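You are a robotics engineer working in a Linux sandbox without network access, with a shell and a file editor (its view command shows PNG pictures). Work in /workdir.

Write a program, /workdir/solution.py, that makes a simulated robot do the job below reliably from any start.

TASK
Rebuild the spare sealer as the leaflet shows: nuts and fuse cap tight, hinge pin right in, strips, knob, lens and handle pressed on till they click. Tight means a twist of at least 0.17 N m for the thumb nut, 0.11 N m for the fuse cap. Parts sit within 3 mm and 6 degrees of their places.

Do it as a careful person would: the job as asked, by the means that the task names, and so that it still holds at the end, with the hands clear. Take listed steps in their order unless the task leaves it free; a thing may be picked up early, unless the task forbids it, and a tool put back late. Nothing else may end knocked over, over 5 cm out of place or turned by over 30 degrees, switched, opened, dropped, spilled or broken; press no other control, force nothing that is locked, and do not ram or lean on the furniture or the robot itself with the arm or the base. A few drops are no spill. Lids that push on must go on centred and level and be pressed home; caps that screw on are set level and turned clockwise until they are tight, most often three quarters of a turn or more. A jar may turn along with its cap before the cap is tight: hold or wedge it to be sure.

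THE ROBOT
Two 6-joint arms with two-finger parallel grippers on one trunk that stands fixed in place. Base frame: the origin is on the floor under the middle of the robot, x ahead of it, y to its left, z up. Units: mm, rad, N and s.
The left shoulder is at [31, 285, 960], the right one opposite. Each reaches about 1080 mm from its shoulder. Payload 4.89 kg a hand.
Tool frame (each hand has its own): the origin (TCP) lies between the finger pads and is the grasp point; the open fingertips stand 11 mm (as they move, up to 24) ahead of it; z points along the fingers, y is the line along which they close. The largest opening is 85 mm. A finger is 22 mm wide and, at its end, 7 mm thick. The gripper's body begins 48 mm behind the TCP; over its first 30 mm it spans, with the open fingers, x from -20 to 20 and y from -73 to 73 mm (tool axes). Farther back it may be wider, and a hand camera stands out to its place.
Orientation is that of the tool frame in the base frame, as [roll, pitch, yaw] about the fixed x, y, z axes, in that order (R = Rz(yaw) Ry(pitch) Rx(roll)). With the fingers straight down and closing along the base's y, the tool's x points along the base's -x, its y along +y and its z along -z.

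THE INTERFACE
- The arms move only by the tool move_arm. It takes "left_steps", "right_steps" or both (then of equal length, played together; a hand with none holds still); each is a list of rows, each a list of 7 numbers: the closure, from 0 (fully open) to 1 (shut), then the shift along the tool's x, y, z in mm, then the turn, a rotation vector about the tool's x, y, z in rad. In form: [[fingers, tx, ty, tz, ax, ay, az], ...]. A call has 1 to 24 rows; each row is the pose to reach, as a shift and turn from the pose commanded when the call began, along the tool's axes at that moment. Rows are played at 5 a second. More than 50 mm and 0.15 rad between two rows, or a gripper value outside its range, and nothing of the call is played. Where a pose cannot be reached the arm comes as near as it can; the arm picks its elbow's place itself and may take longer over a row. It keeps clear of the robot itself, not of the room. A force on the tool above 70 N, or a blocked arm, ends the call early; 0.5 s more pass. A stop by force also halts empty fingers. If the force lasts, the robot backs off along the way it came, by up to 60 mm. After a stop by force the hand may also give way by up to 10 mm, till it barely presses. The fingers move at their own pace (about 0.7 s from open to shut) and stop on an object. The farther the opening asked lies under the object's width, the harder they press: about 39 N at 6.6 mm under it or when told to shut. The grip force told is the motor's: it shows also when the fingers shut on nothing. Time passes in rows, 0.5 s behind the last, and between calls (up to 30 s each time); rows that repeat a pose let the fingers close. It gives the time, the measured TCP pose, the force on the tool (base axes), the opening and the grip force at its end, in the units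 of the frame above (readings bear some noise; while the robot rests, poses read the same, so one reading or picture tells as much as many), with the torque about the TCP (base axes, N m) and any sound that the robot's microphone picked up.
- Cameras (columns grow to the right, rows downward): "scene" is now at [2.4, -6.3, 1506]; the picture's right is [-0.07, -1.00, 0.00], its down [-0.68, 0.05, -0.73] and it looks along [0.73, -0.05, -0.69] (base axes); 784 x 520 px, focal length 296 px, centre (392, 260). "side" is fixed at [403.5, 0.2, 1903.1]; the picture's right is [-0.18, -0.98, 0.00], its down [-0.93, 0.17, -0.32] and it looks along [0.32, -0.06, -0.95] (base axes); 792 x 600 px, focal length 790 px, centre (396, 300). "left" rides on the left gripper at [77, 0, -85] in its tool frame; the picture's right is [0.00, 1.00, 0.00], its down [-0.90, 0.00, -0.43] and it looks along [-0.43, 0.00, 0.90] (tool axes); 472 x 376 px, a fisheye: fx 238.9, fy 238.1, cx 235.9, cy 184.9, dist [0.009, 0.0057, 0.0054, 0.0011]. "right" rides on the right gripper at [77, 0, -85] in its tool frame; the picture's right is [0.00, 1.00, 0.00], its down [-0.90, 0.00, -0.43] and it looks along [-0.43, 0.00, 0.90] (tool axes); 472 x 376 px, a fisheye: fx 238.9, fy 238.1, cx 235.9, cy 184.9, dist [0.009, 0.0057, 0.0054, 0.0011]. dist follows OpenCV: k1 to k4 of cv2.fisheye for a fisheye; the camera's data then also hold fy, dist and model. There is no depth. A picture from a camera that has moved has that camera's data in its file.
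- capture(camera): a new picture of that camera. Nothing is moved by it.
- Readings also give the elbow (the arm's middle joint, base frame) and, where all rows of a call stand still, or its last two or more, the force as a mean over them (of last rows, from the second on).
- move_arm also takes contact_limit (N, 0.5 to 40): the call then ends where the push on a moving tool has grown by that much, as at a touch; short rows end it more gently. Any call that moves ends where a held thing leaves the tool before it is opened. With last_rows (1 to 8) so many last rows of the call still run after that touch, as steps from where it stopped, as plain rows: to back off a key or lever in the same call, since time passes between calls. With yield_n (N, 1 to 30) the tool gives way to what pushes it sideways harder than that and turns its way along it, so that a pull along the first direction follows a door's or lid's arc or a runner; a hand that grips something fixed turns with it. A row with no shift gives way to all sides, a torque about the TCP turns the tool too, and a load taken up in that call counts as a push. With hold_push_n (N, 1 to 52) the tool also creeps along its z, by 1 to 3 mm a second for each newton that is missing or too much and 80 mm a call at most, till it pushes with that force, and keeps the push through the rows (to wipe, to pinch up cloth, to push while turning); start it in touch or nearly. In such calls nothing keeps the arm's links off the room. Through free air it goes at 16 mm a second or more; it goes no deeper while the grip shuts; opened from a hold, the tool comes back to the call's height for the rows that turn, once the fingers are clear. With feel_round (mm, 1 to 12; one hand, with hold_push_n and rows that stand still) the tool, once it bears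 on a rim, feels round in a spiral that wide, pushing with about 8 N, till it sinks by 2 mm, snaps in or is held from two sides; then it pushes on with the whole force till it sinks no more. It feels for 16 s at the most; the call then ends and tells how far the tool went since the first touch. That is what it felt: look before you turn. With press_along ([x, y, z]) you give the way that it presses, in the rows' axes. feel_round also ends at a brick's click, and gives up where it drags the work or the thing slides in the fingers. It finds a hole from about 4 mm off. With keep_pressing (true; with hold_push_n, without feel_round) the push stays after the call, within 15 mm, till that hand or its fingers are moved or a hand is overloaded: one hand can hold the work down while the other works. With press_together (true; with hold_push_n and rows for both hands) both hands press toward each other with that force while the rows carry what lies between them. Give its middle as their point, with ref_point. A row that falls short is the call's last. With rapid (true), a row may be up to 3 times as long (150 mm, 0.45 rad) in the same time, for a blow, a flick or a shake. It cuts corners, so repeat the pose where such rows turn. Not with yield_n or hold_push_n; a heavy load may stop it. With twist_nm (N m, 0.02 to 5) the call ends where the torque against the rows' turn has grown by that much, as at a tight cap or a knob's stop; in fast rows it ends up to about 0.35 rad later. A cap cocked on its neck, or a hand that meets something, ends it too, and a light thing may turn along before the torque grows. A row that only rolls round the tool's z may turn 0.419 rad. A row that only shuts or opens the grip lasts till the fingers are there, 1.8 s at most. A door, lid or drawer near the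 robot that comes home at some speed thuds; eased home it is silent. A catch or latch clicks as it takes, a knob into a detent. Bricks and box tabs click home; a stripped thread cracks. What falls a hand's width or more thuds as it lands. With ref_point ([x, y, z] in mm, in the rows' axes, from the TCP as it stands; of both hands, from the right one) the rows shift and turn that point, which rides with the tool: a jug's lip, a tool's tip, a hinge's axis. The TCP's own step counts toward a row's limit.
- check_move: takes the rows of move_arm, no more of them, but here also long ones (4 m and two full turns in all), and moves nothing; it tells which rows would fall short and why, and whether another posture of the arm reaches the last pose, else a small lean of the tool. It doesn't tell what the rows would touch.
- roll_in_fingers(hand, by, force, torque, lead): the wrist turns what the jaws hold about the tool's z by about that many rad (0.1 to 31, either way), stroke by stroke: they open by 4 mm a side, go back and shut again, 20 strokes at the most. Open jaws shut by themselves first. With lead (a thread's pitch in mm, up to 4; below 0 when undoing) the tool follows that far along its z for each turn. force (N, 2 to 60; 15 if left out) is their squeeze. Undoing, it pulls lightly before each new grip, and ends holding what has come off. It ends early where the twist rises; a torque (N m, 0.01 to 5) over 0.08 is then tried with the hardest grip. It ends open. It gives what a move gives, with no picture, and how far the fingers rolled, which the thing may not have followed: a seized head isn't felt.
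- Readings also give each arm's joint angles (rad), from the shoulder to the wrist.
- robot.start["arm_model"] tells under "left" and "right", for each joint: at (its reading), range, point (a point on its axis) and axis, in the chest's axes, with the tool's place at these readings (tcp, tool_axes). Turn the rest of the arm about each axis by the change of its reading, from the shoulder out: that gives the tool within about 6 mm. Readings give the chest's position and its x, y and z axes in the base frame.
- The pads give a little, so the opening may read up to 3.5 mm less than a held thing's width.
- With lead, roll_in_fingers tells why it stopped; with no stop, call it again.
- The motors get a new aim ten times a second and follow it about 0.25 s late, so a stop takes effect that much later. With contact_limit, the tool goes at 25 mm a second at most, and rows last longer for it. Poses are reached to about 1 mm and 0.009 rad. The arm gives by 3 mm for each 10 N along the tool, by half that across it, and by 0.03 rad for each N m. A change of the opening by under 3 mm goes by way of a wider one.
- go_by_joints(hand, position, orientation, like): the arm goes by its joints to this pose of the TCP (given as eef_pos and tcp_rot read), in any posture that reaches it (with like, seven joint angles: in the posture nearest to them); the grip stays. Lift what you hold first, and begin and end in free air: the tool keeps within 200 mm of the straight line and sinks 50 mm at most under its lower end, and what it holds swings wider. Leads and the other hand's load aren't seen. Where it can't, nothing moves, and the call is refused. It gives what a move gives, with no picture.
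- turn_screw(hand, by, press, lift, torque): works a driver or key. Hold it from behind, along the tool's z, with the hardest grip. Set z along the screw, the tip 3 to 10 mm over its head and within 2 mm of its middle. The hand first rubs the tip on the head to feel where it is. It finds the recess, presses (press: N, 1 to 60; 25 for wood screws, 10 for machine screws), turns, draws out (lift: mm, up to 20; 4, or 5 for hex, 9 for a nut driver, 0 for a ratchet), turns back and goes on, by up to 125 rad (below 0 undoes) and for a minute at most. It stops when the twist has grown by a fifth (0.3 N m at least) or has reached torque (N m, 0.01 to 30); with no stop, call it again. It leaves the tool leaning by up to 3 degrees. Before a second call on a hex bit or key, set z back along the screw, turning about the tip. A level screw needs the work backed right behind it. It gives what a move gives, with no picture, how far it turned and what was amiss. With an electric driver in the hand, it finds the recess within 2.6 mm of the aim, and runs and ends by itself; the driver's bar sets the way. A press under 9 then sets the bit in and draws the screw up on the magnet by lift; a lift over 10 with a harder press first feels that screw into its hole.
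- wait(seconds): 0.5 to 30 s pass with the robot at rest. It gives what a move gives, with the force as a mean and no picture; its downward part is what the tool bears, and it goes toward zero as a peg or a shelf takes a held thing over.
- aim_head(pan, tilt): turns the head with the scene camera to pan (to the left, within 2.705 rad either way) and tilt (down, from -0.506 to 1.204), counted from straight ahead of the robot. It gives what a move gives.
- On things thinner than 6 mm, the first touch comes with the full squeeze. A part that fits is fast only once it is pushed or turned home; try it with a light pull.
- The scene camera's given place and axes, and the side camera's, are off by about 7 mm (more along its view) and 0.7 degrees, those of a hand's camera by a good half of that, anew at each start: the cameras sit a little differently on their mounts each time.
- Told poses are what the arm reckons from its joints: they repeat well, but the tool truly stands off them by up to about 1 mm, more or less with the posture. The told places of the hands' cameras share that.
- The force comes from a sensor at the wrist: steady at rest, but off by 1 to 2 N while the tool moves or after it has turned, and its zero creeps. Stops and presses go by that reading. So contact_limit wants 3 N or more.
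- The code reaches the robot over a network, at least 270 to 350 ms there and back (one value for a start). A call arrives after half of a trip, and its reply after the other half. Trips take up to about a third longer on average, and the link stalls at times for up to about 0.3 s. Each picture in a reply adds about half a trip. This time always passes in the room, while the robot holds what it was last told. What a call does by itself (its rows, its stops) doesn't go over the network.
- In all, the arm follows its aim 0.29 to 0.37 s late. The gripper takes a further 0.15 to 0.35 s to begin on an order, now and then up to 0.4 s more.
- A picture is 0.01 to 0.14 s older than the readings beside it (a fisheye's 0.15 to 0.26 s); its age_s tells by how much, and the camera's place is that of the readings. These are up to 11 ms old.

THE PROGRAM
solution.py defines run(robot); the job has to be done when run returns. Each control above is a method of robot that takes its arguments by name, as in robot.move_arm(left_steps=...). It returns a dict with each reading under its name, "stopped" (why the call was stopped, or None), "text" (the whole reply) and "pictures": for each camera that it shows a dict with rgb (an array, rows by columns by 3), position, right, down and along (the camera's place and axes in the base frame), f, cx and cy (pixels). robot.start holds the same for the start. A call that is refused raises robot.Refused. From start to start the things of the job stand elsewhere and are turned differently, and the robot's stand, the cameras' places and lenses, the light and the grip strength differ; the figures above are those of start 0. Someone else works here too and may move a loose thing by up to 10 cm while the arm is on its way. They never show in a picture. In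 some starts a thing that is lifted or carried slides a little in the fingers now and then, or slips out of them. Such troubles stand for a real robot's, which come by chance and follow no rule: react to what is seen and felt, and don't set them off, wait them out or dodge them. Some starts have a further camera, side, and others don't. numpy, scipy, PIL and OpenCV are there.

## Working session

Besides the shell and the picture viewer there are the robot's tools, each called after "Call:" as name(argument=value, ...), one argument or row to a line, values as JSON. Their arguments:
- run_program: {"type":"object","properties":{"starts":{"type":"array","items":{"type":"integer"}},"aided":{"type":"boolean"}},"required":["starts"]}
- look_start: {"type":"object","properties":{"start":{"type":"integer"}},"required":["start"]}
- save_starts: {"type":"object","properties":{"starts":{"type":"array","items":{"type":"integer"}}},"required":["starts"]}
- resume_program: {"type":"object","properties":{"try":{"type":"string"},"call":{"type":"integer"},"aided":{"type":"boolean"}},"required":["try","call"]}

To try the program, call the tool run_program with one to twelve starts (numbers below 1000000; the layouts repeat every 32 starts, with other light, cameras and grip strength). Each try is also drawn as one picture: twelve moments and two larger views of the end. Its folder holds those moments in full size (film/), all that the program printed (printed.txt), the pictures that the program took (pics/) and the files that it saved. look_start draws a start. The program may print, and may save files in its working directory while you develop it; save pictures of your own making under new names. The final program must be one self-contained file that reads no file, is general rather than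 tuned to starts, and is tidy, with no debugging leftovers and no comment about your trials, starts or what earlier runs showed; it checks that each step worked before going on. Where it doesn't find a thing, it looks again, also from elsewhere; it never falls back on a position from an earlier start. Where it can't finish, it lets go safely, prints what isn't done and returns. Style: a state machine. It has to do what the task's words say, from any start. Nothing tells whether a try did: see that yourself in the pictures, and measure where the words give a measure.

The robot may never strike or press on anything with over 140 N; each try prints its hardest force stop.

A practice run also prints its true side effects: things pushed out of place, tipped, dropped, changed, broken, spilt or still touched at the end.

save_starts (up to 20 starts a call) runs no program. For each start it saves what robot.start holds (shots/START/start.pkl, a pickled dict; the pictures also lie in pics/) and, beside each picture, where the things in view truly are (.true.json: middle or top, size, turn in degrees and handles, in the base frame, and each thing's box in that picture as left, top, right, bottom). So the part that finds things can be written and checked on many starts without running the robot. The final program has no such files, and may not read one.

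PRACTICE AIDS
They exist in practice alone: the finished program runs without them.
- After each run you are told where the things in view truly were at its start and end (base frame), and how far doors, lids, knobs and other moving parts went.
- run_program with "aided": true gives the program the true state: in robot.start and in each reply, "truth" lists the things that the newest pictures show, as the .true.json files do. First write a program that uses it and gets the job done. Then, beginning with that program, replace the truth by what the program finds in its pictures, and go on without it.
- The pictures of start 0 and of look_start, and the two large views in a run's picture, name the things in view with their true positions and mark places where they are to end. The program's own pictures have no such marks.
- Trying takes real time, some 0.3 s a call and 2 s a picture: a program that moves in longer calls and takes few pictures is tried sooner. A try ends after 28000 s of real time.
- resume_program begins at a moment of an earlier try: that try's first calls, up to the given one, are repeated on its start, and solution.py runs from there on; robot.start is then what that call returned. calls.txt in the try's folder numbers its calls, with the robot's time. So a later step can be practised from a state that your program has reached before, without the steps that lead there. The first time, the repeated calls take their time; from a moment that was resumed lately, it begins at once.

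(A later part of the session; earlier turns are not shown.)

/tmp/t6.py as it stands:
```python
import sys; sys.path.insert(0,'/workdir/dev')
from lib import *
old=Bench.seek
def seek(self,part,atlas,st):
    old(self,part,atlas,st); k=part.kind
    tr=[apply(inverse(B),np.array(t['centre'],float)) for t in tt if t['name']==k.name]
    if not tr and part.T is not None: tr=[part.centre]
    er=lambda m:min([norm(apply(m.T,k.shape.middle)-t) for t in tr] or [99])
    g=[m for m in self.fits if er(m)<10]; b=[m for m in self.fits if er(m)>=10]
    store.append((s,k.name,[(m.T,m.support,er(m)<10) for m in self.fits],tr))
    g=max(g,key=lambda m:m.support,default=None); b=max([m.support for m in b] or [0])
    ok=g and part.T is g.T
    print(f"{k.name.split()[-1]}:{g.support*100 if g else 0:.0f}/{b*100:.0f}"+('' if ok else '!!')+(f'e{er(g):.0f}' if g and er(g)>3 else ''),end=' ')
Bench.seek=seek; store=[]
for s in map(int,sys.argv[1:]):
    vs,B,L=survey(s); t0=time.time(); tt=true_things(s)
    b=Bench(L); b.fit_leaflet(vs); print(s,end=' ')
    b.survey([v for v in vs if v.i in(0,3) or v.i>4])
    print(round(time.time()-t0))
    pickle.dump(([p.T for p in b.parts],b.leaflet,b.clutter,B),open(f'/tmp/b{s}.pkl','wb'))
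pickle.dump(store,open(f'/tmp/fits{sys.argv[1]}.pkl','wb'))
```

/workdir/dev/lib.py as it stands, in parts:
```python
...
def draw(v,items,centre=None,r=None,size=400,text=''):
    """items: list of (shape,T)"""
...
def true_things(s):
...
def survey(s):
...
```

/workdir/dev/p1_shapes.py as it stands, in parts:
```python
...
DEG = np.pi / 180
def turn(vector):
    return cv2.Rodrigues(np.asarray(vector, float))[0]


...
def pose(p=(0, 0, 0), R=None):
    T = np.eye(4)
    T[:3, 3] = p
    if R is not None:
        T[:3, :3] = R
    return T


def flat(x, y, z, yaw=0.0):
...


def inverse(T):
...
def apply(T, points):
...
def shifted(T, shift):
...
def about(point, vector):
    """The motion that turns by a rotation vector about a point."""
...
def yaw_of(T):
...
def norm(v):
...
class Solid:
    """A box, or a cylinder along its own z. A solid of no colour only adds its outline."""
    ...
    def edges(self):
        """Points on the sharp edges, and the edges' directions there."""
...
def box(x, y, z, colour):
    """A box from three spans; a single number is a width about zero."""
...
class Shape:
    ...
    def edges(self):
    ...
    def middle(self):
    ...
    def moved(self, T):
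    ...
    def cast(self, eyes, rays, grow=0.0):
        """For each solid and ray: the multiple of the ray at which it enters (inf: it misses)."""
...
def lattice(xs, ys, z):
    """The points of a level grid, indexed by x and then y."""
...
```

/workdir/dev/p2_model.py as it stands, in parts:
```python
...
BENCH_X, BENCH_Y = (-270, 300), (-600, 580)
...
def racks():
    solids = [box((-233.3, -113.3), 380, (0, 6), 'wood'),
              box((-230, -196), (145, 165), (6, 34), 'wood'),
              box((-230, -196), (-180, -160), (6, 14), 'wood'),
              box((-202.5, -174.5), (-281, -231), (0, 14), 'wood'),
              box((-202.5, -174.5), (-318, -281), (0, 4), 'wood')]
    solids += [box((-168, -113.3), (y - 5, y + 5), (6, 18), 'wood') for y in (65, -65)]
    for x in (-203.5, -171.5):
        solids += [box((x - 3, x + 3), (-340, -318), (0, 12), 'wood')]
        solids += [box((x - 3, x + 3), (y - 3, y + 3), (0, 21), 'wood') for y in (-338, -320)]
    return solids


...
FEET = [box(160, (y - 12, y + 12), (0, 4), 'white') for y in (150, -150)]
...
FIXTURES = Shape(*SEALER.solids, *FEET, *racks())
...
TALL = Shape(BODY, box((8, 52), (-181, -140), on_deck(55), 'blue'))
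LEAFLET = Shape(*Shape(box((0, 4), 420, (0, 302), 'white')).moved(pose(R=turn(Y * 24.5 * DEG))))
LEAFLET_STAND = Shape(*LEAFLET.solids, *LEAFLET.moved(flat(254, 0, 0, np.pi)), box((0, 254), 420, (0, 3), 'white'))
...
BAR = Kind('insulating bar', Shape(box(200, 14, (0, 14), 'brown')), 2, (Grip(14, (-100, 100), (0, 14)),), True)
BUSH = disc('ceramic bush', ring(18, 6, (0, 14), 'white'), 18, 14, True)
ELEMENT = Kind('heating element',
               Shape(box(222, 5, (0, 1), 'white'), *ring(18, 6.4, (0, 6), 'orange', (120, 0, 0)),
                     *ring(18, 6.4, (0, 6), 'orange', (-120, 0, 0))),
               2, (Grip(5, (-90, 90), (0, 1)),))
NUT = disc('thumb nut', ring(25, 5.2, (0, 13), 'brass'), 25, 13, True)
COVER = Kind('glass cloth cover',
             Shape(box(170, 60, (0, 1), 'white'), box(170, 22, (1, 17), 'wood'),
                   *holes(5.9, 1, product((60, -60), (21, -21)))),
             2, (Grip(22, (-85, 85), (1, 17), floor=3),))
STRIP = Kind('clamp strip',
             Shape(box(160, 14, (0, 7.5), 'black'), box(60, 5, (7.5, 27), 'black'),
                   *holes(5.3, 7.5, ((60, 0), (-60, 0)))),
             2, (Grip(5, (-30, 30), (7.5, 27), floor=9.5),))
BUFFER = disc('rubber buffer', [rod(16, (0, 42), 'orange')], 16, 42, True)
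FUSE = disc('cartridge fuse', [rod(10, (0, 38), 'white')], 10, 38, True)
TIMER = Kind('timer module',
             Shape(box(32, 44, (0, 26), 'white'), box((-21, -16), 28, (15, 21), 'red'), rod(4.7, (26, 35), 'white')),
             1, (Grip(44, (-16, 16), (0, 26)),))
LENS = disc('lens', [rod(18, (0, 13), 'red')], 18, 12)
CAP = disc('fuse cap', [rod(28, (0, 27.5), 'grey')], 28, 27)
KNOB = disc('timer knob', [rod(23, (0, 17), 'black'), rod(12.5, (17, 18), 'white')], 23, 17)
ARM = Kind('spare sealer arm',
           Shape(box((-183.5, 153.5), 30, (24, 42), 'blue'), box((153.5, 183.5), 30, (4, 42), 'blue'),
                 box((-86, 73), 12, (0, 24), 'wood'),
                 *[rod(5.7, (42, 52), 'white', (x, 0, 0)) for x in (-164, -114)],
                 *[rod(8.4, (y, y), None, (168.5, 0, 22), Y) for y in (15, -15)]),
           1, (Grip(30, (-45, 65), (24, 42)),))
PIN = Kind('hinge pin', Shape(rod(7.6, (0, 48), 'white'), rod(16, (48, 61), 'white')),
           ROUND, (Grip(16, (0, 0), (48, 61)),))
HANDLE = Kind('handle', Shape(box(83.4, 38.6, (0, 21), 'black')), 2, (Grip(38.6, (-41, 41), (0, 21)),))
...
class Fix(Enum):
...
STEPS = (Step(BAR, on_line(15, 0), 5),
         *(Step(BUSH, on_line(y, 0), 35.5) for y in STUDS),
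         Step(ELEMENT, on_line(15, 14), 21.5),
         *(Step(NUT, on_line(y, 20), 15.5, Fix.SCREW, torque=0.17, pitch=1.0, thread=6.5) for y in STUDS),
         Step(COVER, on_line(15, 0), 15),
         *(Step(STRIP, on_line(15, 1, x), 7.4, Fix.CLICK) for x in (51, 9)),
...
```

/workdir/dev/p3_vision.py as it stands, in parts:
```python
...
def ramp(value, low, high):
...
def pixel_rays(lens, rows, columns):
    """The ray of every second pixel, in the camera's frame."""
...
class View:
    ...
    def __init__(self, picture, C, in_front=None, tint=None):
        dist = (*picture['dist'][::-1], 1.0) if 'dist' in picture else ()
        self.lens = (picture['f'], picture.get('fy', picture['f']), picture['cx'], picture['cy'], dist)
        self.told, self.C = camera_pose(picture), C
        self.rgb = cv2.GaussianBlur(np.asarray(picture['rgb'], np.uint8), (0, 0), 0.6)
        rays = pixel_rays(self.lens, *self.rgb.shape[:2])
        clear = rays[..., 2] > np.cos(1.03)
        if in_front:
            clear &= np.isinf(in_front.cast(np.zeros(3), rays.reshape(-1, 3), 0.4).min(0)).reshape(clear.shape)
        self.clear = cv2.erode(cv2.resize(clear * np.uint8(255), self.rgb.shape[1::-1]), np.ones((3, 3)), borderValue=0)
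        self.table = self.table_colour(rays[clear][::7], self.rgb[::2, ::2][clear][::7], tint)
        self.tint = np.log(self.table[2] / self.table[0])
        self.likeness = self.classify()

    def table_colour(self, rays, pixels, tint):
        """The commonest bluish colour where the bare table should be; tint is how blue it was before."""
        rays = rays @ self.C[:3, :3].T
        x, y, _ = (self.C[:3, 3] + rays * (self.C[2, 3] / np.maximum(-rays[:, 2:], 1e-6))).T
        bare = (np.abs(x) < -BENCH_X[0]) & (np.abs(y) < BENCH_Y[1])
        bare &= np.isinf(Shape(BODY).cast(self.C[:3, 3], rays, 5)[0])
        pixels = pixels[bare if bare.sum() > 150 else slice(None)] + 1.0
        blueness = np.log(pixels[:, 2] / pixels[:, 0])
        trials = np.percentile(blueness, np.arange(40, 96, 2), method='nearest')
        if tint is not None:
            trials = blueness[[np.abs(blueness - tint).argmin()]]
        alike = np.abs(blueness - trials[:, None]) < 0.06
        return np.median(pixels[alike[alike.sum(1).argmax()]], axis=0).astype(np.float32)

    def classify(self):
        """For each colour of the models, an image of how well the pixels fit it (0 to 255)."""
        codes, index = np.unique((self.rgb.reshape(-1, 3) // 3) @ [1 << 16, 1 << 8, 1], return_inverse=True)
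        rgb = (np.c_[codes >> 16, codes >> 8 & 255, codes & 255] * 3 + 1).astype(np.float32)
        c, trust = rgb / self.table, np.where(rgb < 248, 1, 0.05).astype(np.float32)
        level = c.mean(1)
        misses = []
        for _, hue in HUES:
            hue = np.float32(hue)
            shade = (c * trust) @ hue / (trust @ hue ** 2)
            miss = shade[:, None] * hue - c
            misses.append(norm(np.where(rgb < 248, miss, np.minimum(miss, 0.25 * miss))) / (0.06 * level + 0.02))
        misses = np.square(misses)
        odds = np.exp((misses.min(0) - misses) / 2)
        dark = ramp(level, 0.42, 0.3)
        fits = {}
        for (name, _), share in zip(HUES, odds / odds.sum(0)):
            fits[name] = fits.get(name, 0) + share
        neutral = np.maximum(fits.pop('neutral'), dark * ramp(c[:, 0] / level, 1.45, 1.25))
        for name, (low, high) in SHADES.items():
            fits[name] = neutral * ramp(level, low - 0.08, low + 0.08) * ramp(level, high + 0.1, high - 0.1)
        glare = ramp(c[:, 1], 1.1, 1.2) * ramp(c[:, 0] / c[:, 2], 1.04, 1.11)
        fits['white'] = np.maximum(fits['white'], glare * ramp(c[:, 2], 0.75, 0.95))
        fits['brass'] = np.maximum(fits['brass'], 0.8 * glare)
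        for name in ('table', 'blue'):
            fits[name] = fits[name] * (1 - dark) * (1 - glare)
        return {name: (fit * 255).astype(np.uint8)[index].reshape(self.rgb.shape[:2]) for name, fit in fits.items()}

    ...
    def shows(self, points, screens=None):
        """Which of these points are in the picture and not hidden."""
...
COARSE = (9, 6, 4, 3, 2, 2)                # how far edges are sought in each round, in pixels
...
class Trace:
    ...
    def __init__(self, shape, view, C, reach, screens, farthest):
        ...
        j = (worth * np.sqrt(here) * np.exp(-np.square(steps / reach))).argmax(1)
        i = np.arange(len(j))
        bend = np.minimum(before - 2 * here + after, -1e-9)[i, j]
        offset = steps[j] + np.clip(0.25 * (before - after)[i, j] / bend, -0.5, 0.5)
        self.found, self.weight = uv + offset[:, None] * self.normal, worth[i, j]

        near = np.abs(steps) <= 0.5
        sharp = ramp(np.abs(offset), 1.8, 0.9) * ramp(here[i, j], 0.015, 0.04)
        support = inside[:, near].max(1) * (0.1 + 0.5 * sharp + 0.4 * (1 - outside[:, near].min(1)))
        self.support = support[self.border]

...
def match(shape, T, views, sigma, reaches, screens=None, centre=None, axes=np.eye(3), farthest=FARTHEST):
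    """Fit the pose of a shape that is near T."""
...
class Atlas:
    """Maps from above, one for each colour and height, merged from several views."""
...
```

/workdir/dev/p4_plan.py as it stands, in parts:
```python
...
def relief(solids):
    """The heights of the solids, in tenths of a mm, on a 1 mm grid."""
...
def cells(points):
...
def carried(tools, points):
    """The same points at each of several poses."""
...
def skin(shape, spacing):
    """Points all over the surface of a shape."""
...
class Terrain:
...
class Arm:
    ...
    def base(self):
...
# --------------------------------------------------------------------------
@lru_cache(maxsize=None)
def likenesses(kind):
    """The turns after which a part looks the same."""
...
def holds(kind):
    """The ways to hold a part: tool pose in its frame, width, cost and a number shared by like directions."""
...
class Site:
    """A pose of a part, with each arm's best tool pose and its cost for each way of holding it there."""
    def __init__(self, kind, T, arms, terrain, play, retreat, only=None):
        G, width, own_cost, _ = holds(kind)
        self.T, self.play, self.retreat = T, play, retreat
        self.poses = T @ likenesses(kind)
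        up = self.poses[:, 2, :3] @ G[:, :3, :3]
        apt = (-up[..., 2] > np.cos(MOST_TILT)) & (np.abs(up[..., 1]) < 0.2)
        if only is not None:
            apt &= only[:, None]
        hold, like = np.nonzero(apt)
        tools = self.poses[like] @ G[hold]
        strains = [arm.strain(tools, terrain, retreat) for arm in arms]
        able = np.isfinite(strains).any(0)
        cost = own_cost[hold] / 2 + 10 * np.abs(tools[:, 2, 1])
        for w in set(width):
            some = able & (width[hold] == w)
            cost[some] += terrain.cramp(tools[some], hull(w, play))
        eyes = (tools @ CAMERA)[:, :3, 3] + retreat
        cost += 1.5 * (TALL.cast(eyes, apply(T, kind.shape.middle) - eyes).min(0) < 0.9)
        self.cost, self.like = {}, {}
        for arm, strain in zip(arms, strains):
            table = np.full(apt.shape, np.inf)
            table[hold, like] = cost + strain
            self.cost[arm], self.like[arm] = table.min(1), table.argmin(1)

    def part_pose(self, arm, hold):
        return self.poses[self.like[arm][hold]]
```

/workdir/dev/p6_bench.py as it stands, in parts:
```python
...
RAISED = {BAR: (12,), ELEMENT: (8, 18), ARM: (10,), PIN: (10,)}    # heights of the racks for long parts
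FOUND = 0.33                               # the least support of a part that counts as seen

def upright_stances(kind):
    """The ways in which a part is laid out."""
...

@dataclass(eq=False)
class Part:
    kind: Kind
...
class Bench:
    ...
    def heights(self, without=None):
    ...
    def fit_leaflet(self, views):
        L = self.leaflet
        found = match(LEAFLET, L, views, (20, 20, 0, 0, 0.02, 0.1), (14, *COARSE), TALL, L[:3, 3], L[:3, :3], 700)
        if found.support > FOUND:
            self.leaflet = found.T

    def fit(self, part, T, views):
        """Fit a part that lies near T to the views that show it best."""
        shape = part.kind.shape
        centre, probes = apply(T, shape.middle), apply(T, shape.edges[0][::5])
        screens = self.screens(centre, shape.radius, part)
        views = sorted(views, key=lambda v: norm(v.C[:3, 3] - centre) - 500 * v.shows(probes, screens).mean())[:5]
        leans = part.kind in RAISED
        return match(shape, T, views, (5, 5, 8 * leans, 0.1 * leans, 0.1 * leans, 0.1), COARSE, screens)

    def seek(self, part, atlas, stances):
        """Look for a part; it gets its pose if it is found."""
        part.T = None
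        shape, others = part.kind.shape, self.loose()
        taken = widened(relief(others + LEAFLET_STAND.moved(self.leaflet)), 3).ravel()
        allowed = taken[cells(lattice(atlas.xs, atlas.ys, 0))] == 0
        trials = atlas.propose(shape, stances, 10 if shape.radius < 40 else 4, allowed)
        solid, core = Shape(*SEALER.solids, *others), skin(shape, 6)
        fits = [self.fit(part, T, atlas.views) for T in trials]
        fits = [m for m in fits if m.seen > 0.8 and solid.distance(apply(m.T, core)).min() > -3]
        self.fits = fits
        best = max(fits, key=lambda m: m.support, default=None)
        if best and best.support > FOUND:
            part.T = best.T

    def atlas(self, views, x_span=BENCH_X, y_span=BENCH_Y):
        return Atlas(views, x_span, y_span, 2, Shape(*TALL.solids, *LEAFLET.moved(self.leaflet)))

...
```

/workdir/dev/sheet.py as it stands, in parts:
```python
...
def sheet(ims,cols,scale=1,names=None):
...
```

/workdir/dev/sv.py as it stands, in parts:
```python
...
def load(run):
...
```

View /workdir/v/b.png

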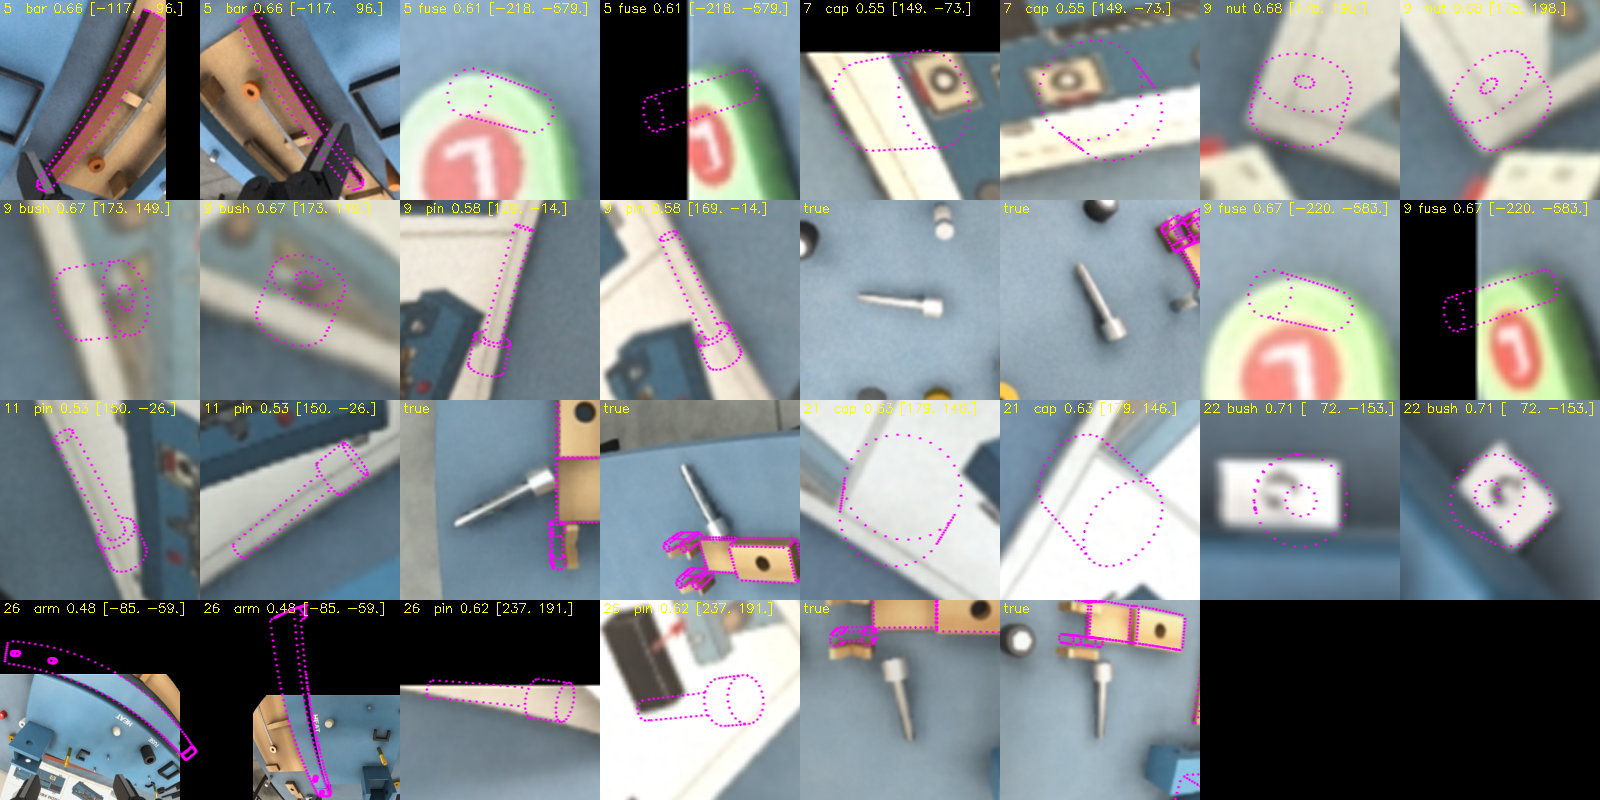

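```bash
cd /workdir && python3 - <<'E'
s=open('dev/p3_vision.py').read()
s=s.replace("support = inside[:, near].max(1) * (0.1 + 0.5 * sharp + 0.4 * (1 - outside[:, near].min(1)))","support = inside[:, near].max(1) * (0.15 + 0.85 * sharp) * (1 - 0.7 * outside[:, near].min(1))")
s=s.replace("ramp(c[:, 0] / c[:, 2], 1.04, 1.11)","ramp(c[:, 0] / c[:, 1:].max(1), 1.02, 1.08)")
s=s.replace("""        rays = pixel_rays(self.lens, *self.rgb.shape[:2])
        clear = rays[..., 2] > np.cos(1.03)
        if in_front:
            clear &= np.isinf(in_front.cast(np.zeros(3), rays.reshape(-1, 3), 0.4).min(0)).reshape(clear.shape)
        self.clear = cv2.erode(cv2.resize(clear * np.uint8(255), self.rgb.shape[1::-1]), np.ones((3, 3)), borderValue=0)
        self.table = self.table_colour(rays[clear][::7], self.rgb[::2, ::2][clear][::7], tint)
""","""        self.rays = pixel_rays(self.lens, *self.rgb.shape[:2])
        self.clear = np.full(self.rgb.shape[:2], 255, np.uint8)
        self.keep(self.rays[..., 2] > np.cos(1.03))
        if in_front:
            self.blank(in_front, np.eye(4))
        clear = self.clear[::2, ::2] > 127
        self.table = self.table_colour(self.rays[clear][::7], self.rgb[::2, ::2][clear][::7], tint)
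""")
s=s.replace('''    def table_colour(self''','''    def keep(self, pixels):
        mask = cv2.resize(pixels * np.uint8(255), self.rgb.shape[1::-1])
        self.clear = np.minimum(self.clear, cv2.erode(mask, np.ones((3, 3)), borderValue=0))

    def blank(self, shape, C):
        """Disregard the pixels that a shape covers; C is the camera's pose in the shape's frame."""
        hits = shape.cast(C[:3, 3], self.rays.reshape(-1, 3) @ C[:3, :3].T, 0.4).min(0)
        self.keep(np.isinf(hits).reshape(self.rays.shape[:2]))

    def table_colour(self''')
open('dev/p3_vision.py','w').write(s)
s=open('dev/p6_bench.py').read()
s=s.replace("""        return Atlas(views, x_span, y_span, 2, Shape(*TALL.solids, *LEAFLET.moved(self.leaflet)))""","""        stand = Shape(*(Solid(s.T, s.half + 2.5, False, s.colour) for s in LEAFLET_STAND.moved(self.leaflet)))
        for view in views:
            view.blank(stand, view.C)
        return Atlas(views, x_span, y_span, 2, TALL)""")
s=s.replace("relief(others + LEAFLET_STAND.moved(self.leaflet))","relief(others + FEET + LEAFLET_STAND.moved(self.leaflet))")
s=s.replace("""        return match(shape, T, views, (5, 5, 8 * leans, 0.1 * leans, 0.1 * leans, 0.1), COARSE, screens)""","""        sigma = (5, 5, 8 * leans, (0.4 if part.kind is BAR else 0.1) * leans, 0.1 * leans, 0.1)
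        return match(shape, T, views, sigma, COARSE, screens, axes=turn(Z * yaw_of(T)))""")
open('dev/p6_bench.py','w').write(s)
E
python3 /tmp/t6.py 0 5 7 9 11 12 > /tmp/o1 & python3 /tmp/t6.py 21 22 24 25 26; wait; cat /tmp/o1
cat > /tmp/t9.py <<'E'
import sys; sys.path.insert(0,'/workdir/dev')
from lib import *
R=racks(); G={'armL':[R[1]],'armR':[R[2]],'fblock':[R[3]],'plate':[R[4]],'restL':[R[5]],'restR':[R[6]],'v1':R[7:10],'v2':R[10:13],'footL':[FEET[0]],'footR':[FEET[1]]}
ims=[]
for s in(24,12,9):
    vs,B,L=survey(s)
    if s==24:
      for c,r in(((-188,-300,10),65),((-213,155,20),50),((-213,-170,10),50),((-145,65,10),50)):
        c=np.array(c,float)
        for v in sorted([v for v in vs if v.shows(c[None],TALL)[0]],key=lambda v:norm(v.C[:3,3]-c))[:4]: ims.append(draw(v,[(FIXTURES,np.eye(4))],c,r,size=330))
cv2.imwrite('/workdir/v/b.png',sheet(ims,4))
E
python3 /tmp/t9.py
```

```text
21 cover:78/49 handle:83/36 module:76/27 bar:48/25 element:90/21 strip:81/57 strip:79/0 arm:52/0 lens:91/34 nut:58/28 nut:55/34 buffer:58/15 bush:87/44 bush:86/44 cap:54/32 knob:77/20 pin:65/47 fuse:64/31 18
22 cover:79/12 handle:84/32 module:70/24 bar:62/40 element:89/25 strip:82/59 strip:79/59 arm:55/0 lens:92/27 nut:62/40 nut:59/40 buffer:64/17 bush:91/39 bush:87/39 cap:56/30 knob:80/19 pin:53/39 fuse:71/34 19
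24 cover:82/20 handle:84/34 module:78/27 bar:77/57 element:93/21 strip:84/59 strip:83/59 arm:59/0 lens:90/30 nut:58/35 nut:55/35 buffer:65/0 bush:87/36 bush:82/38 cap:61/28 knob:74/22 pin:55/43 fuse:68/31 20
25 cover:63/19 handle:75/29 module:76/36 bar:68/49 element:90/0 strip:76/0 strip:74/0 arm:50/32 lens:98/24 nut:60/33 nut:54/33 buffer:62/0 bush:92/42 bush:84/42 cap:59/36 knob:80/12 pin:61/43 fuse:67/36 19
26 cover:79/23 handle:84/34 module:72/25 bar:71/52 element:65/20 strip:81/0 strip:80/39 arm:45/36 lens:85/30 nut:62/34 nut:59/34 buffer:57/10 bush:77/40 bush:76/40 cap:57/29 knob:76/20 pin:58/43 fuse:74/37 20
0 cover:77/14 handle:81/31 module:77/33 bar:76/48 element:80/0 strip:75/53 strip:70/55 arm:51/0 lens:86/28 nut:58/28 nut:46/28 buffer:53/31 bush:87/39 bush:80/39 cap:55/30 knob:78/18 pin:62/39 fuse:70/31 19
5 cover:76/48 handle:82/26 module:68/23e3 bar:63/47e4 element:84/0 strip:83/62 strip:80/62e3 arm:45/0 lens:93/31 nut:60/32 nut:60/32 buffer:60/0 bush:86/42 bush:82/42 cap:47/42 knob:78/28 pin:62/40 fuse:63/51 20
7 cover:77/22 handle:81/34 module:66/27e3 bar:61/46 element:77/16 strip:75/0e3 strip:72/0e3 arm:49/0 lens:81/28 nut:57/40 nut:50/40 buffer:56/16 bush:85/41 bush:83/41 cap:53/30 knob:83/8 pin:59/38 fuse:59/32 20
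9 cover:82/33 handle:83/34 module:78/27 bar:58/40 element:85/0 strip:80/57 strip:78/57 arm:50/31 lens:66/27 nut:60/32 nut:56/32 buffer:54/13 bush:86/39 bush:0/39!! cap:55/34 knob:75/21 pin:0/41!! fuse:67/56 19
11 cover:77/28 handle:84/0 module:86/28 bar:64/51 element:97/24 strip:81/62 strip:80/54 arm:55/0 lens:80/38 nut:66/29 nut:60/29 buffer:62/39 bush:87/43 bush:87/43 cap:61/39 knob:82/11 pin:58/40 fuse:70/32 20
12 cover:79/0 handle:80/0 module:73/29 bar:61/32 element:96/0 strip:83/0 strip:83/0 arm:55/0 lens:87/30 nut:60/34 nut:58/34 buffer:60/0 bush:84/36 bush:84/36 cap:60/31 knob:72/24 pin:61/46 fuse:67/44 19
```

View /workdir/v/b.png

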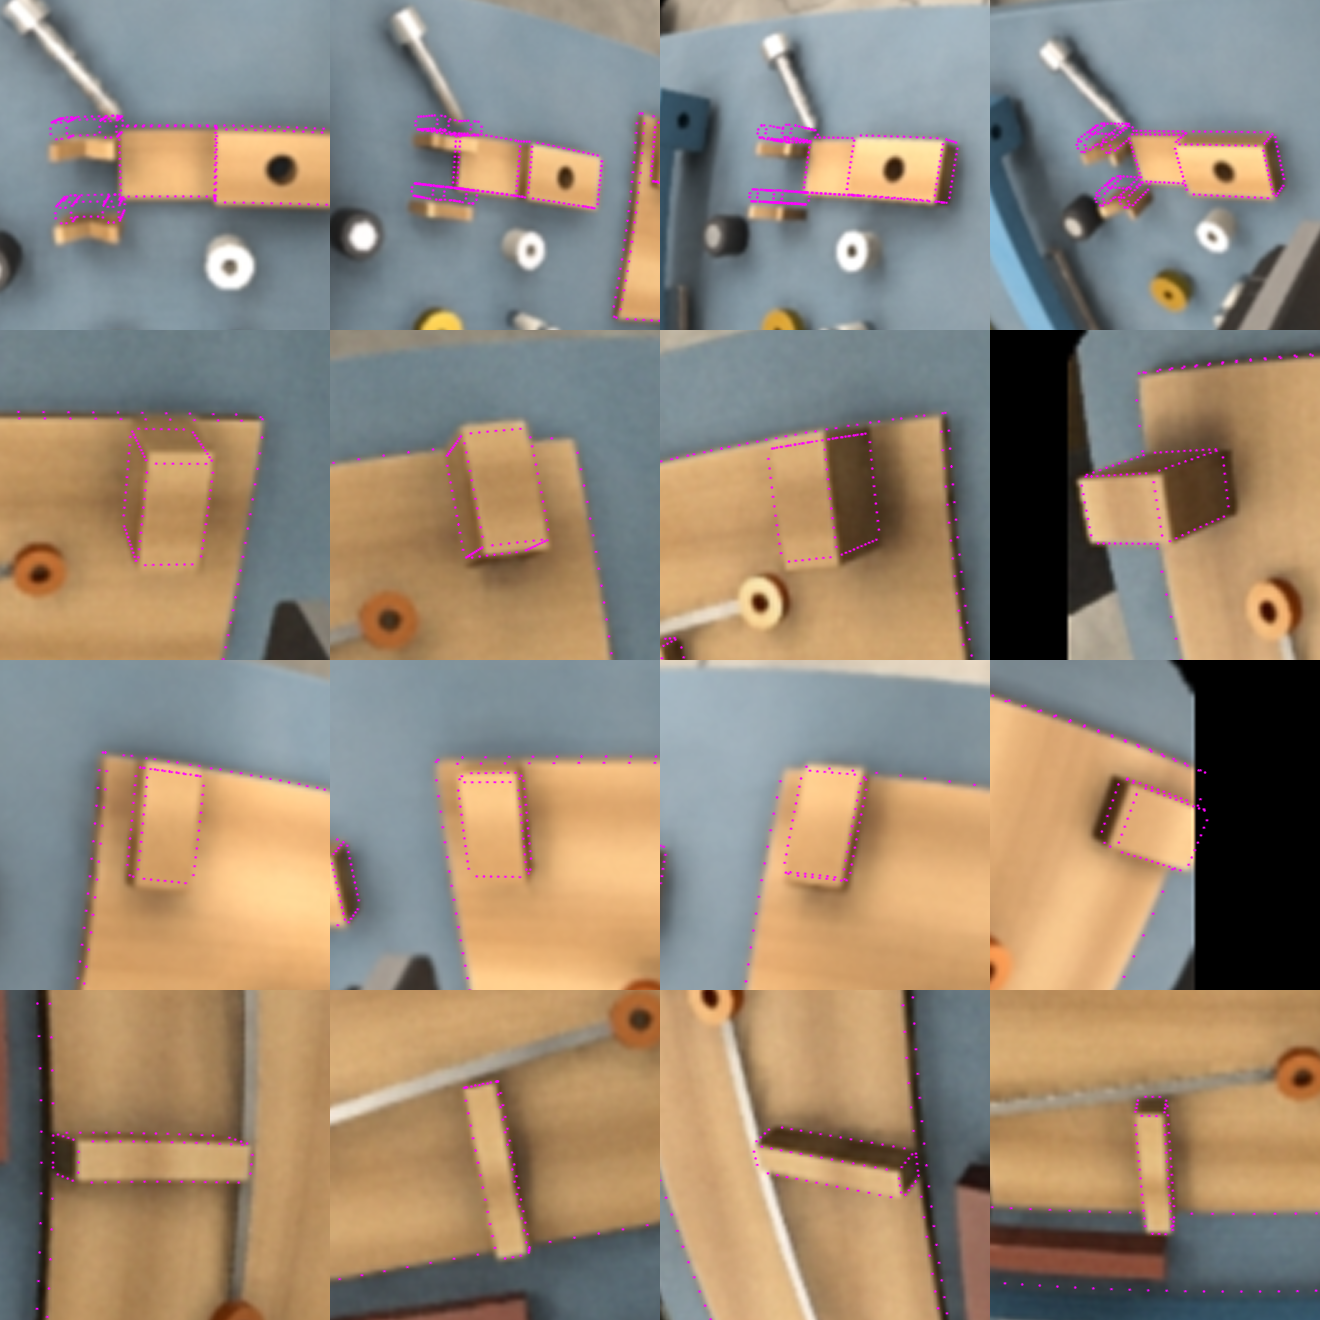

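```bash
cd /workdir && python3 - <<'E'
s=open('dev/p2_model.py').read()
s=s.replace("box((-230, -196), (145, 165), (6, 34), 'wood')","box((-232.3, -194.3), (145, 165), (6, 36), 'wood')").replace("box((-230, -196), (-180, -160), (6, 14), 'wood')","box((-232.3, -194.3), (-180, -160), (6, 16), 'wood')")
s=s.replace("(-203.5, -171.5)","(-194.3, -162.3)").replace("(0, 21), 'wood') for y in (-338, -320)]","(0, 19), 'wood') for y in (-337, -321)]")
open('dev/p2_model.py','w').write(s)
s=open('dev/p6_bench.py').read()
s=s.replace("FOUND = 0.33                               # the least support of a part that counts as seen","""LEAST_SUPPORT = {ARM: 0.36, CAP: 0.38, NUT: 0.4, BAR: 0.4, BUFFER: 0.42, PIN: 0.44, FUSE: 0.47, TIMER: 0.5,
                 COVER: 0.5, KNOB: 0.5, LENS: 0.5, ELEMENT: 0.5, HANDLE: 0.55, STRIP: 0.55, BUSH: 0.55}""")
s=s.replace("best.support > FOUND","best.support > LEAST_SUPPORT[part.kind]").replace("found.support > FOUND","found.support > 0.3")
open('dev/p6_bench.py','w').write(s)
E
cat > /tmp/t9.py <<'E'
import sys; sys.path.insert(0,'/workdir/dev')
from lib import *
ims=[]
for s in (0,5,7,9,11,12,21,22,24,25,26):
    Ts,L,cl,B=pickle.load(open(f'/tmp/b{s}.pkl','rb'))
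    print(s,*[f"{STEPS[i].kind.name[-3:]} z{Ts[i][2,3]:.1f} pitch{np.arcsin(Ts[i][2,2 if i==16 else 0])/DEG:.1f} roll{np.arcsin(Ts[i][2,1])/DEG:.1f} |" for i in(0,3,15,16)])
    for i in {5:[0],7:[0],22:[0],24:[3],26:[3,15]}.get(s,[]):
        vs,B,L=survey(s); sh=STEPS[i].kind.shape; c=apply(Ts[i],sh.middle)
        for v in sorted(vs,key=lambda v:norm(v.C[:3,3]-c)-500*v.shows(apply(Ts[i],sh.edges[0]),TALL).mean())[:2]: ims.append(draw(v,[(sh,Ts[i])],size=380,text=str(s)))
cv2.imwrite('/workdir/v/b.png',sheet(ims,4))
E
python3 /tmp/t9.py
```

```text
0 bar z1.0 pitch1.1 roll-10.1 | ent z13.4 pitch-3.7 roll1.0 | arm z9.5 pitch0.1 roll-0.6 | pin z23.8 pitch-16.0 roll-0.4 |
5 bar z17.4 pitch-5.6 roll1.3 | ent z17.5 pitch0.2 roll-0.5 | arm z9.8 pitch0.0 roll-0.2 | pin z15.1 pitch-0.1 roll-0.2 |
7 bar z10.8 pitch6.6 roll-0.6 | ent z17.0 pitch0.1 roll2.2 | arm z9.4 pitch0.0 roll-0.6 | pin z3.4 pitch3.9 roll-0.2 |
9 bar z0.3 pitch-0.0 roll-4.1 | ent z17.2 pitch0.0 roll3.6 | arm z9.2 pitch0.0 roll-0.7 | pin z13.2 pitch3.9 roll0.7 |
11 bar z5.6 pitch-0.1 roll-2.0 | ent z17.5 pitch0.1 roll0.9 | arm z9.1 pitch0.1 roll-0.5 | pin z0.5 pitch6.6 roll-0.3 |
12 bar z0.4 pitch0.1 roll-8.1 | ent z17.7 pitch0.0 roll1.2 | arm z9.4 pitch0.1 roll-0.2 | pin z4.8 pitch4.2 roll-0.4 |
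21 bar z-0.3 pitch-0.2 roll3.2 | ent z17.7 pitch0.1 roll1.0 | arm z9.5 pitch0.1 roll-0.3 | pin z15.9 pitch-0.2 roll-0.2 |
22 bar z18.1 pitch-0.1 roll0.7 | ent z18.0 pitch0.0 roll0.2 | arm z9.8 pitch0.1 roll-0.8 | pin z9.8 pitch-0.1 roll0.1 |
24 bar z0.3 pitch-0.1 roll-4.6 | ent z13.8 pitch-3.6 roll1.0 | arm z-0.3 pitch-0.1 roll-0.1 | pin z3.8 pitch3.8 roll-0.8 |
25 bar z0.9 pitch0.8 roll-0.2 | ent z17.6 pitch-0.0 roll1.9 | arm z9.7 pitch-0.0 roll-0.1 | pin z3.6 pitch5.4 roll-0.4 |
26 bar z-0.2 pitch0.1 roll-2.9 | ent z5.5 pitch-0.0 roll2.9 | arm z-0.4 pitch0.0 roll-1.2 | pin z3.0 pitch4.9 roll0.6 |
```

View /workdir/v/b.png

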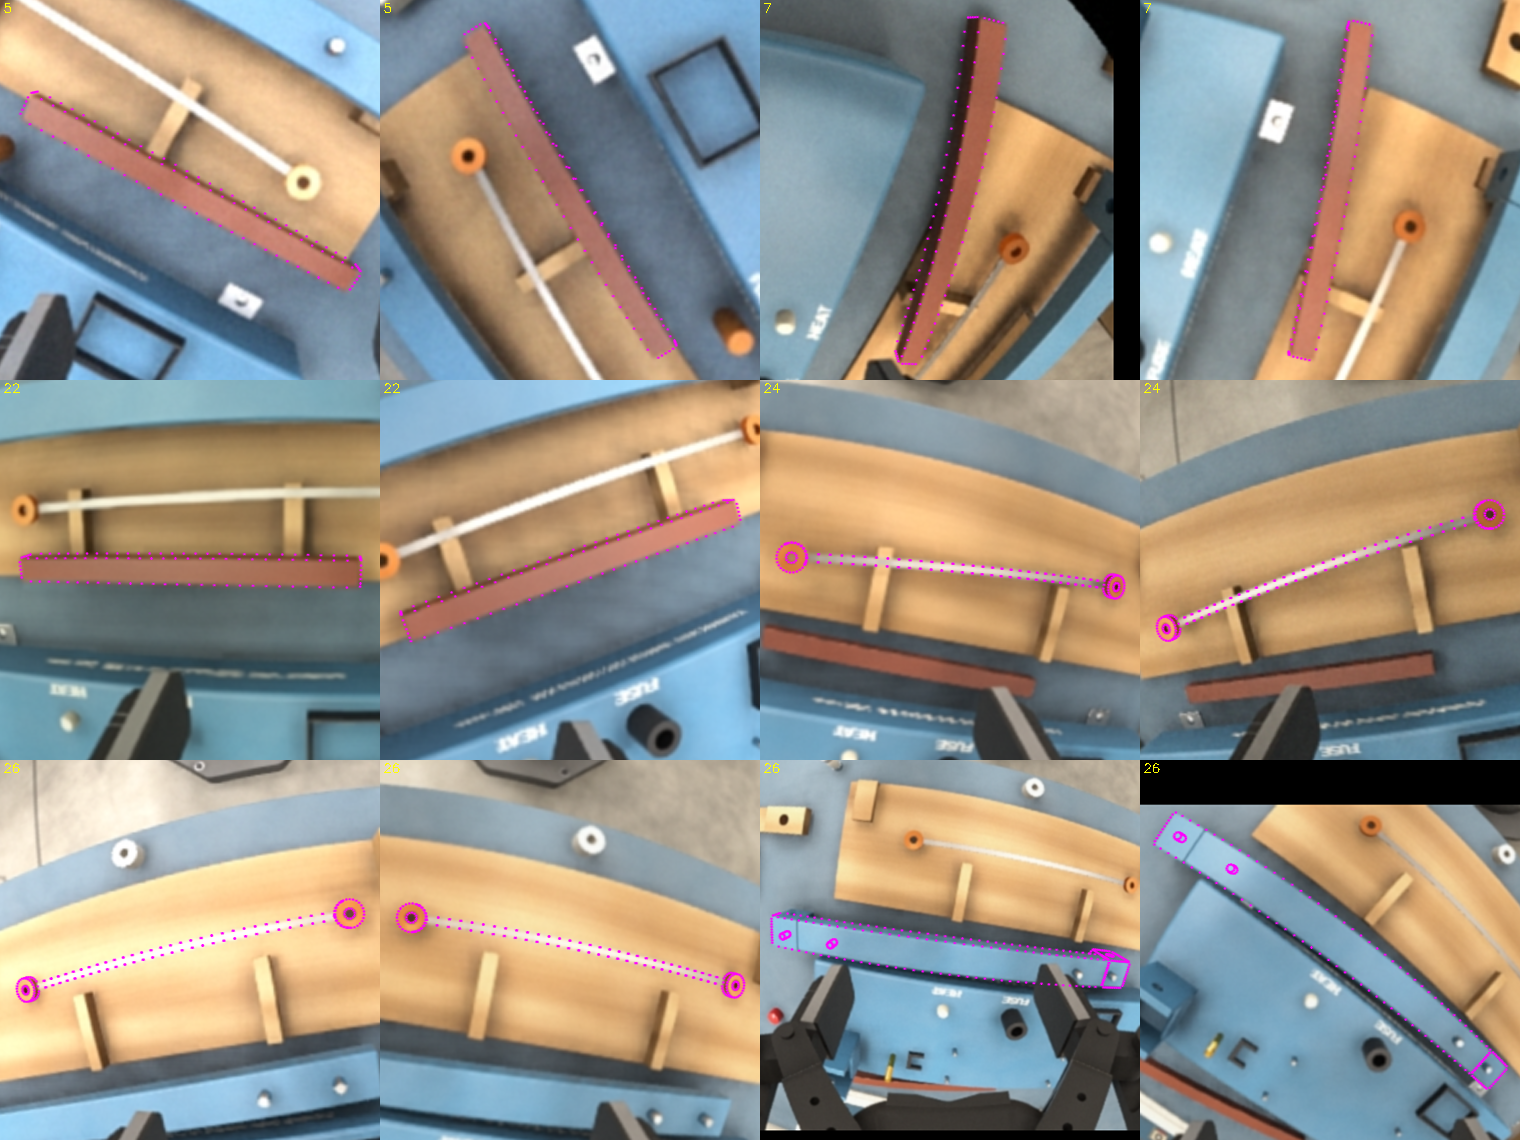

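```bash
cd /workdir && python3 - <<'E'
s=open('dev/p3_vision.py').read()
s=s.replace("        glare = ramp(","        fits['brown'] = np.maximum(fits['brown'], 0.9 * ramp(level, 0.52, 0.42) * ramp(c[:, 0] / c[:, 2], 1.25, 1.45))\n        glare = ramp(",1)
open('dev/p3_vision.py','w').write(s)
s=open('dev/p6_bench.py').read()
s=s.replace("""        solid, core = Shape(""","""        if part.kind in (ARM, TIMER, PIN):
            trials += [about(apply(T, shape.middle), Z * np.pi) @ T for T in trials[:3]]
        solid, core = Shape(""")
s=s.replace("""        return match(shape, T, views, sigma, COARSE, screens, axes=turn(Z * yaw_of(T)))""","""        found = match(shape, T, views, sigma, COARSE, screens, axes=turn(Z * yaw_of(T)))
        found.T = levelled(part.kind, found.T)
        return found""")
s=s.replace("(0.4 if part.kind is BAR else 0.1) * leans, 0.1 * leans","0.05 * leans, 0.1 * leans")
s=s.replace('''@dataclass(eq=False)
class Part:''','''def levelled(kind, T):
    """A long part's pose, rolled so that the faces for the pads stand upright."""
    if kind not in RAISED:
        return T
    axis = T[:3, 2 if kind is PIN else 0]
    return about(apply(T, kind.shape.middle), -axis * np.arctan(T[2, 1] / np.cross(axis, T[:3, 1])[2])) @ T


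@dataclass(eq=False)
class Part:''')
open('dev/p6_bench.py','w').write(s)
s=open('dev/p4_plan.py').read()
s=s.replace("""        self.T, self.play, self.retreat = T, play, retreat
        self.poses = T @ likenesses(kind)
        up = self.poses[:, 2, :3] @ G[:, :3, :3]""","""        self.kind, self.T, self.play = kind, T, play
        poses = T @ likenesses(kind)
        up = poses[:, 2, :3] @ G[:, :3, :3]""").replace("tools = self.poses[like] @ G[hold]","tools = poses[like] @ G[hold]")
s=s[:s.index("    def part_pose(self")].rstrip()+'''


class Leg:
    """The best way to carry a part from one site to another in one hold."""

    def __init__(self, source, goal):
        costs = {arm: source.cost[arm] + goal.cost[arm] for arm in source.cost}
        self.hand = min(costs, key=lambda arm: costs[arm].min())
        hold = costs[self.hand].argmin()
        self.cost = costs[self.hand][hold]
        self.hold, self.width = (column[hold] for column in holds(source.kind)[:2])
        self.turn_at_source, self.turn_at_goal = (likenesses(s.kind)[s.like[self.hand][hold]] for s in (source, goal))
        self.source, self.goal = source, goal


def free_spots(kind, stances, terrain, arms, near, count=14):
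    """Poses on the bare table, with room around them, that are handy for all of these arms."""
    places = lattice(np.arange(BENCH_X[0] + 35, 140, 20), np.arange(-480, 480, 20), 0).reshape(-1, 3)
    spots = np.array([shifted(T, p - apply(T, kind.shape.middle) * (1, 1, 0)) for T in stances for p in places])
    points = carried(spots, skin(kind.shape, 14))
    spots = spots[(terrain.wide[cells(points)].max(1) == 0) & (points[..., 0].min(1) > BENCH_X[0] + 20)]
    centres = carried(spots, kind.shape.middle[None])[:, 0, :2]
    cost = norm(centres - near[:2]) / 8 + sum(np.maximum(norm(centres - arm.base[:2]) - 800, 0) for arm in arms)
    for _ in range(min(count, len(spots))):
        best = cost.argmin()
        yield spots[best]
        cost += 60 * (norm(centres - centres[best]) < 50) * (np.abs(spots[:, :3, 1] @ spots[best, :3, 1]) > 0.9)
        cost[best] = np.inf


def plan(step, T, arms, terrain, stances):
    """The first leg of the best way to bring a part from T to its place, and whether it is the only one."""
    kind, seat = step.kind, step.seat
    G = holds(kind)[0]
    centred = (G[:, 2, 2] < -0.999) & (np.abs(G[:, 0, 3]) < 0.1) if step.fix is Fix.SCREW else None
    if step.fix is Fix.PUSH:
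        seat = seat @ flat(0, 0, LEFT_TO_PUSH)
    goal = Site(kind, seat, arms, terrain, RELEASE, seat[:3, 2] * (step.entry + 10), centred)
    options = []
    for play, penalty in ((12, 0), (7, 1.5), (4, 4)):
        source = Site(kind, T, arms, terrain, play, Z * 50)
        direct = Leg(source, goal)
        options.append((direct.cost + penalty, direct, True))
        if direct.cost < 5:
            break
        ends = [min(arms, key=lambda arm: site.cost[arm].min()) for site in (source, goal)]
        least = source.cost[ends[0]].min() + goal.cost[ends[1]].min() + penalty + DETOUR
        if least < min(option[0] for option in options):
            for place in free_spots(kind, stances, terrain, ends, T[:3, 3]):
                spot = Site(kind, place, arms, terrain, 12, Z * 50)
                first = Leg(source, spot)
                options.append((first.cost + Leg(spot, goal).cost + penalty + DETOUR, first, False))
    cost, leg, last = min(options, key=lambda option: option[0])
    return (leg, last) if np.isfinite(cost) else (None, False)
'''
s=s.replace('''@lru_cache(maxsize=None)
def likenesses''','''RELEASE = 5                                # the fingers let go by opening this much
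LEFT_TO_PUSH = 8.0                         # the pin is let go this far from home
DETOUR = 2.0                               # the cost of setting a part down on the way


@lru_cache(maxsize=None)
def likenesses''')
open('dev/p4_plan.py','w').write(s)
E
python3 /tmp/t6.py 0 5 7 9 11 12 > /tmp/o1 & python3 /tmp/t6.py 21 22 24 25 26 >/tmp/o2; wait; cat /tmp/o1 /tmp/o2 | awk '{print $1,$5,$9}' | tr '\n' ' '; grep -c '!!' /tmp/o1 /tmp/o2
cat > /tmp/t10.py <<'E'
import sys; sys.path.insert(0,'/workdir/dev')
from lib import *
co=pickle.load(open('/workdir/dev/coarse.pkl','rb'))
def world(s):
    if os.path.exists(f'/tmp/b{s}.pkl') and s!=9:
        Ts,L,cl,B=pickle.load(open(f'/tmp/b{s}.pkl','rb')); b=Bench(L); b.clutter=cl
        for p,T in zip(b.parts,Ts): p.T=T
        return b,B
    S,L=co[s]; tt=true_things(s)
    B={9:flat(745,-476.5,740,-45*DEG),13:flat(723.7,497.8,740,45*DEG)}.get(s,flat(863.3,round((S[1,3]+10)/50)*50-10,740))
    b=Bench(L if abs(L[2,3])<100 else inverse(B)@L); b.clutter=pickle.load(open('/tmp/b12.pkl','rb'))[2]
    for p in b.parts:
        t=next((t for t in tt if t['name']==p.kind.name),None)
        if t is None: continue
        tt.remove(t); c=apply(inverse(B),np.array(t['centre'],float)); yaw=[v for k,v in t.items() if 'turn' in k or 'yaw' in k][0]*DEG-yaw_of(B)
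        T=flat(0,0,0,yaw+(np.pi/2 if p.kind in(TIMER,PIN) else 0))
        if p.kind is PIN: T=T@flat(0,0,0,np.pi)@pose(R=turn(Y*86*DEG))
        p.T=shifted(T,c-apply(T,p.kind.shape.middle))
    return b,B
if __name__=='__main__':
  for s in map(int,sys.argv[1:]):
    b,B=world(s); arms=[Arm(n,B) for n in('right','left')]; t0=time.time(); print(s,int(B[1,3]),end=' ')
    for st,p in zip(STEPS,b.parts):
        if p.T is not None:
            ter=Terrain(b.heights(p)); txt=''; show=False
            for _ in range(3):
                sts=[T for T in upright_stances(p.kind) if T[2,3]<5]
                leg,last=plan(st,p.T,arms,ter,sts[::max(1,len(sts)//8)])
                if leg is None: txt+='NONE'; show=True; break
                txt+=f"{leg.hand.name[0]}{leg.cost:.0f}@{np.arccos(np.clip(-(p.T@leg.turn_at_source@leg.hold)[2,2],-1,1))/DEG:.0f}"+('' if leg.source.play==12 else f'p{leg.source.play}')
                show|=leg.cost>3.5 or not last
                if last: break
                p.T=leg.goal.T
            if show: print(p.kind.name.split()[-1]+':'+txt,end=' ')
        p.T=st.seat
    print(round(time.time()-t0))
E
python3 /tmp/t10.py 0 5 7 9 11 12 > /tmp/o1 & python3 /tmp/t10.py 21 22 24 25 26; wait; cat /tmp/o1
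```

```text
0 bar:81/53 arm:51/35 5 bar:67/46e4 arm:45/0 7 bar:70/53 arm:49/0 9 bar:58/44 arm:50/35 11 bar:73/59 arm:55/0 12 bar:66/38 arm:55/0 21 bar:50/36 arm:52/0 22 bar:66/44 arm:55/35 24 bar:79/47 arm:59/0 25 bar:75/51 arm:50/34 26 bar:81/48 arm:62/36 /tmp/o1:1
/tmp/o2:0
21 -11 bar:NONE element:NONE nut:r0@0l0@0 strip:NONE 9
22 189 element:NONE nut:r0@0l0@0 lens:r4@30 cap:r0@0l0@0 13
24 -10 bar:r7@0 element:NONE nut:r0@0l0@0 strip:l4@15 module:l5@15 6
25 -159 bar:r4@16 element:NONE nut:NONE cover:r4@23 strip:l0@8r1@0 strip:l0@0r1@0 4
26 -9 bar:NONE element:NONE nut:r1@8l0@0 strip:l4@15 arm:NONE pin:r2@12r1@10 6
0 -110 element:NONE nut:NONE strip:l0@0r2@15 strip:l0@8r1@0 8
5 -210 element:NONE cover:l2@23r3@15 strip:l0@0r1@0 5
7 188 element:NONE nut:r0@0l0@0 cap:r0@0l0@0 12
9 -476 bar:NONE element:NONE nut:r1@8r0@0 strip:NONE 5
11 498 element:NONE cap:l1@15l0@0 pin:l5@10l1@10 9
12 -9 bar:l6@0 element:NONE nut:r0@0l0@0 strip:l4@15 lens:r4@8 6
```

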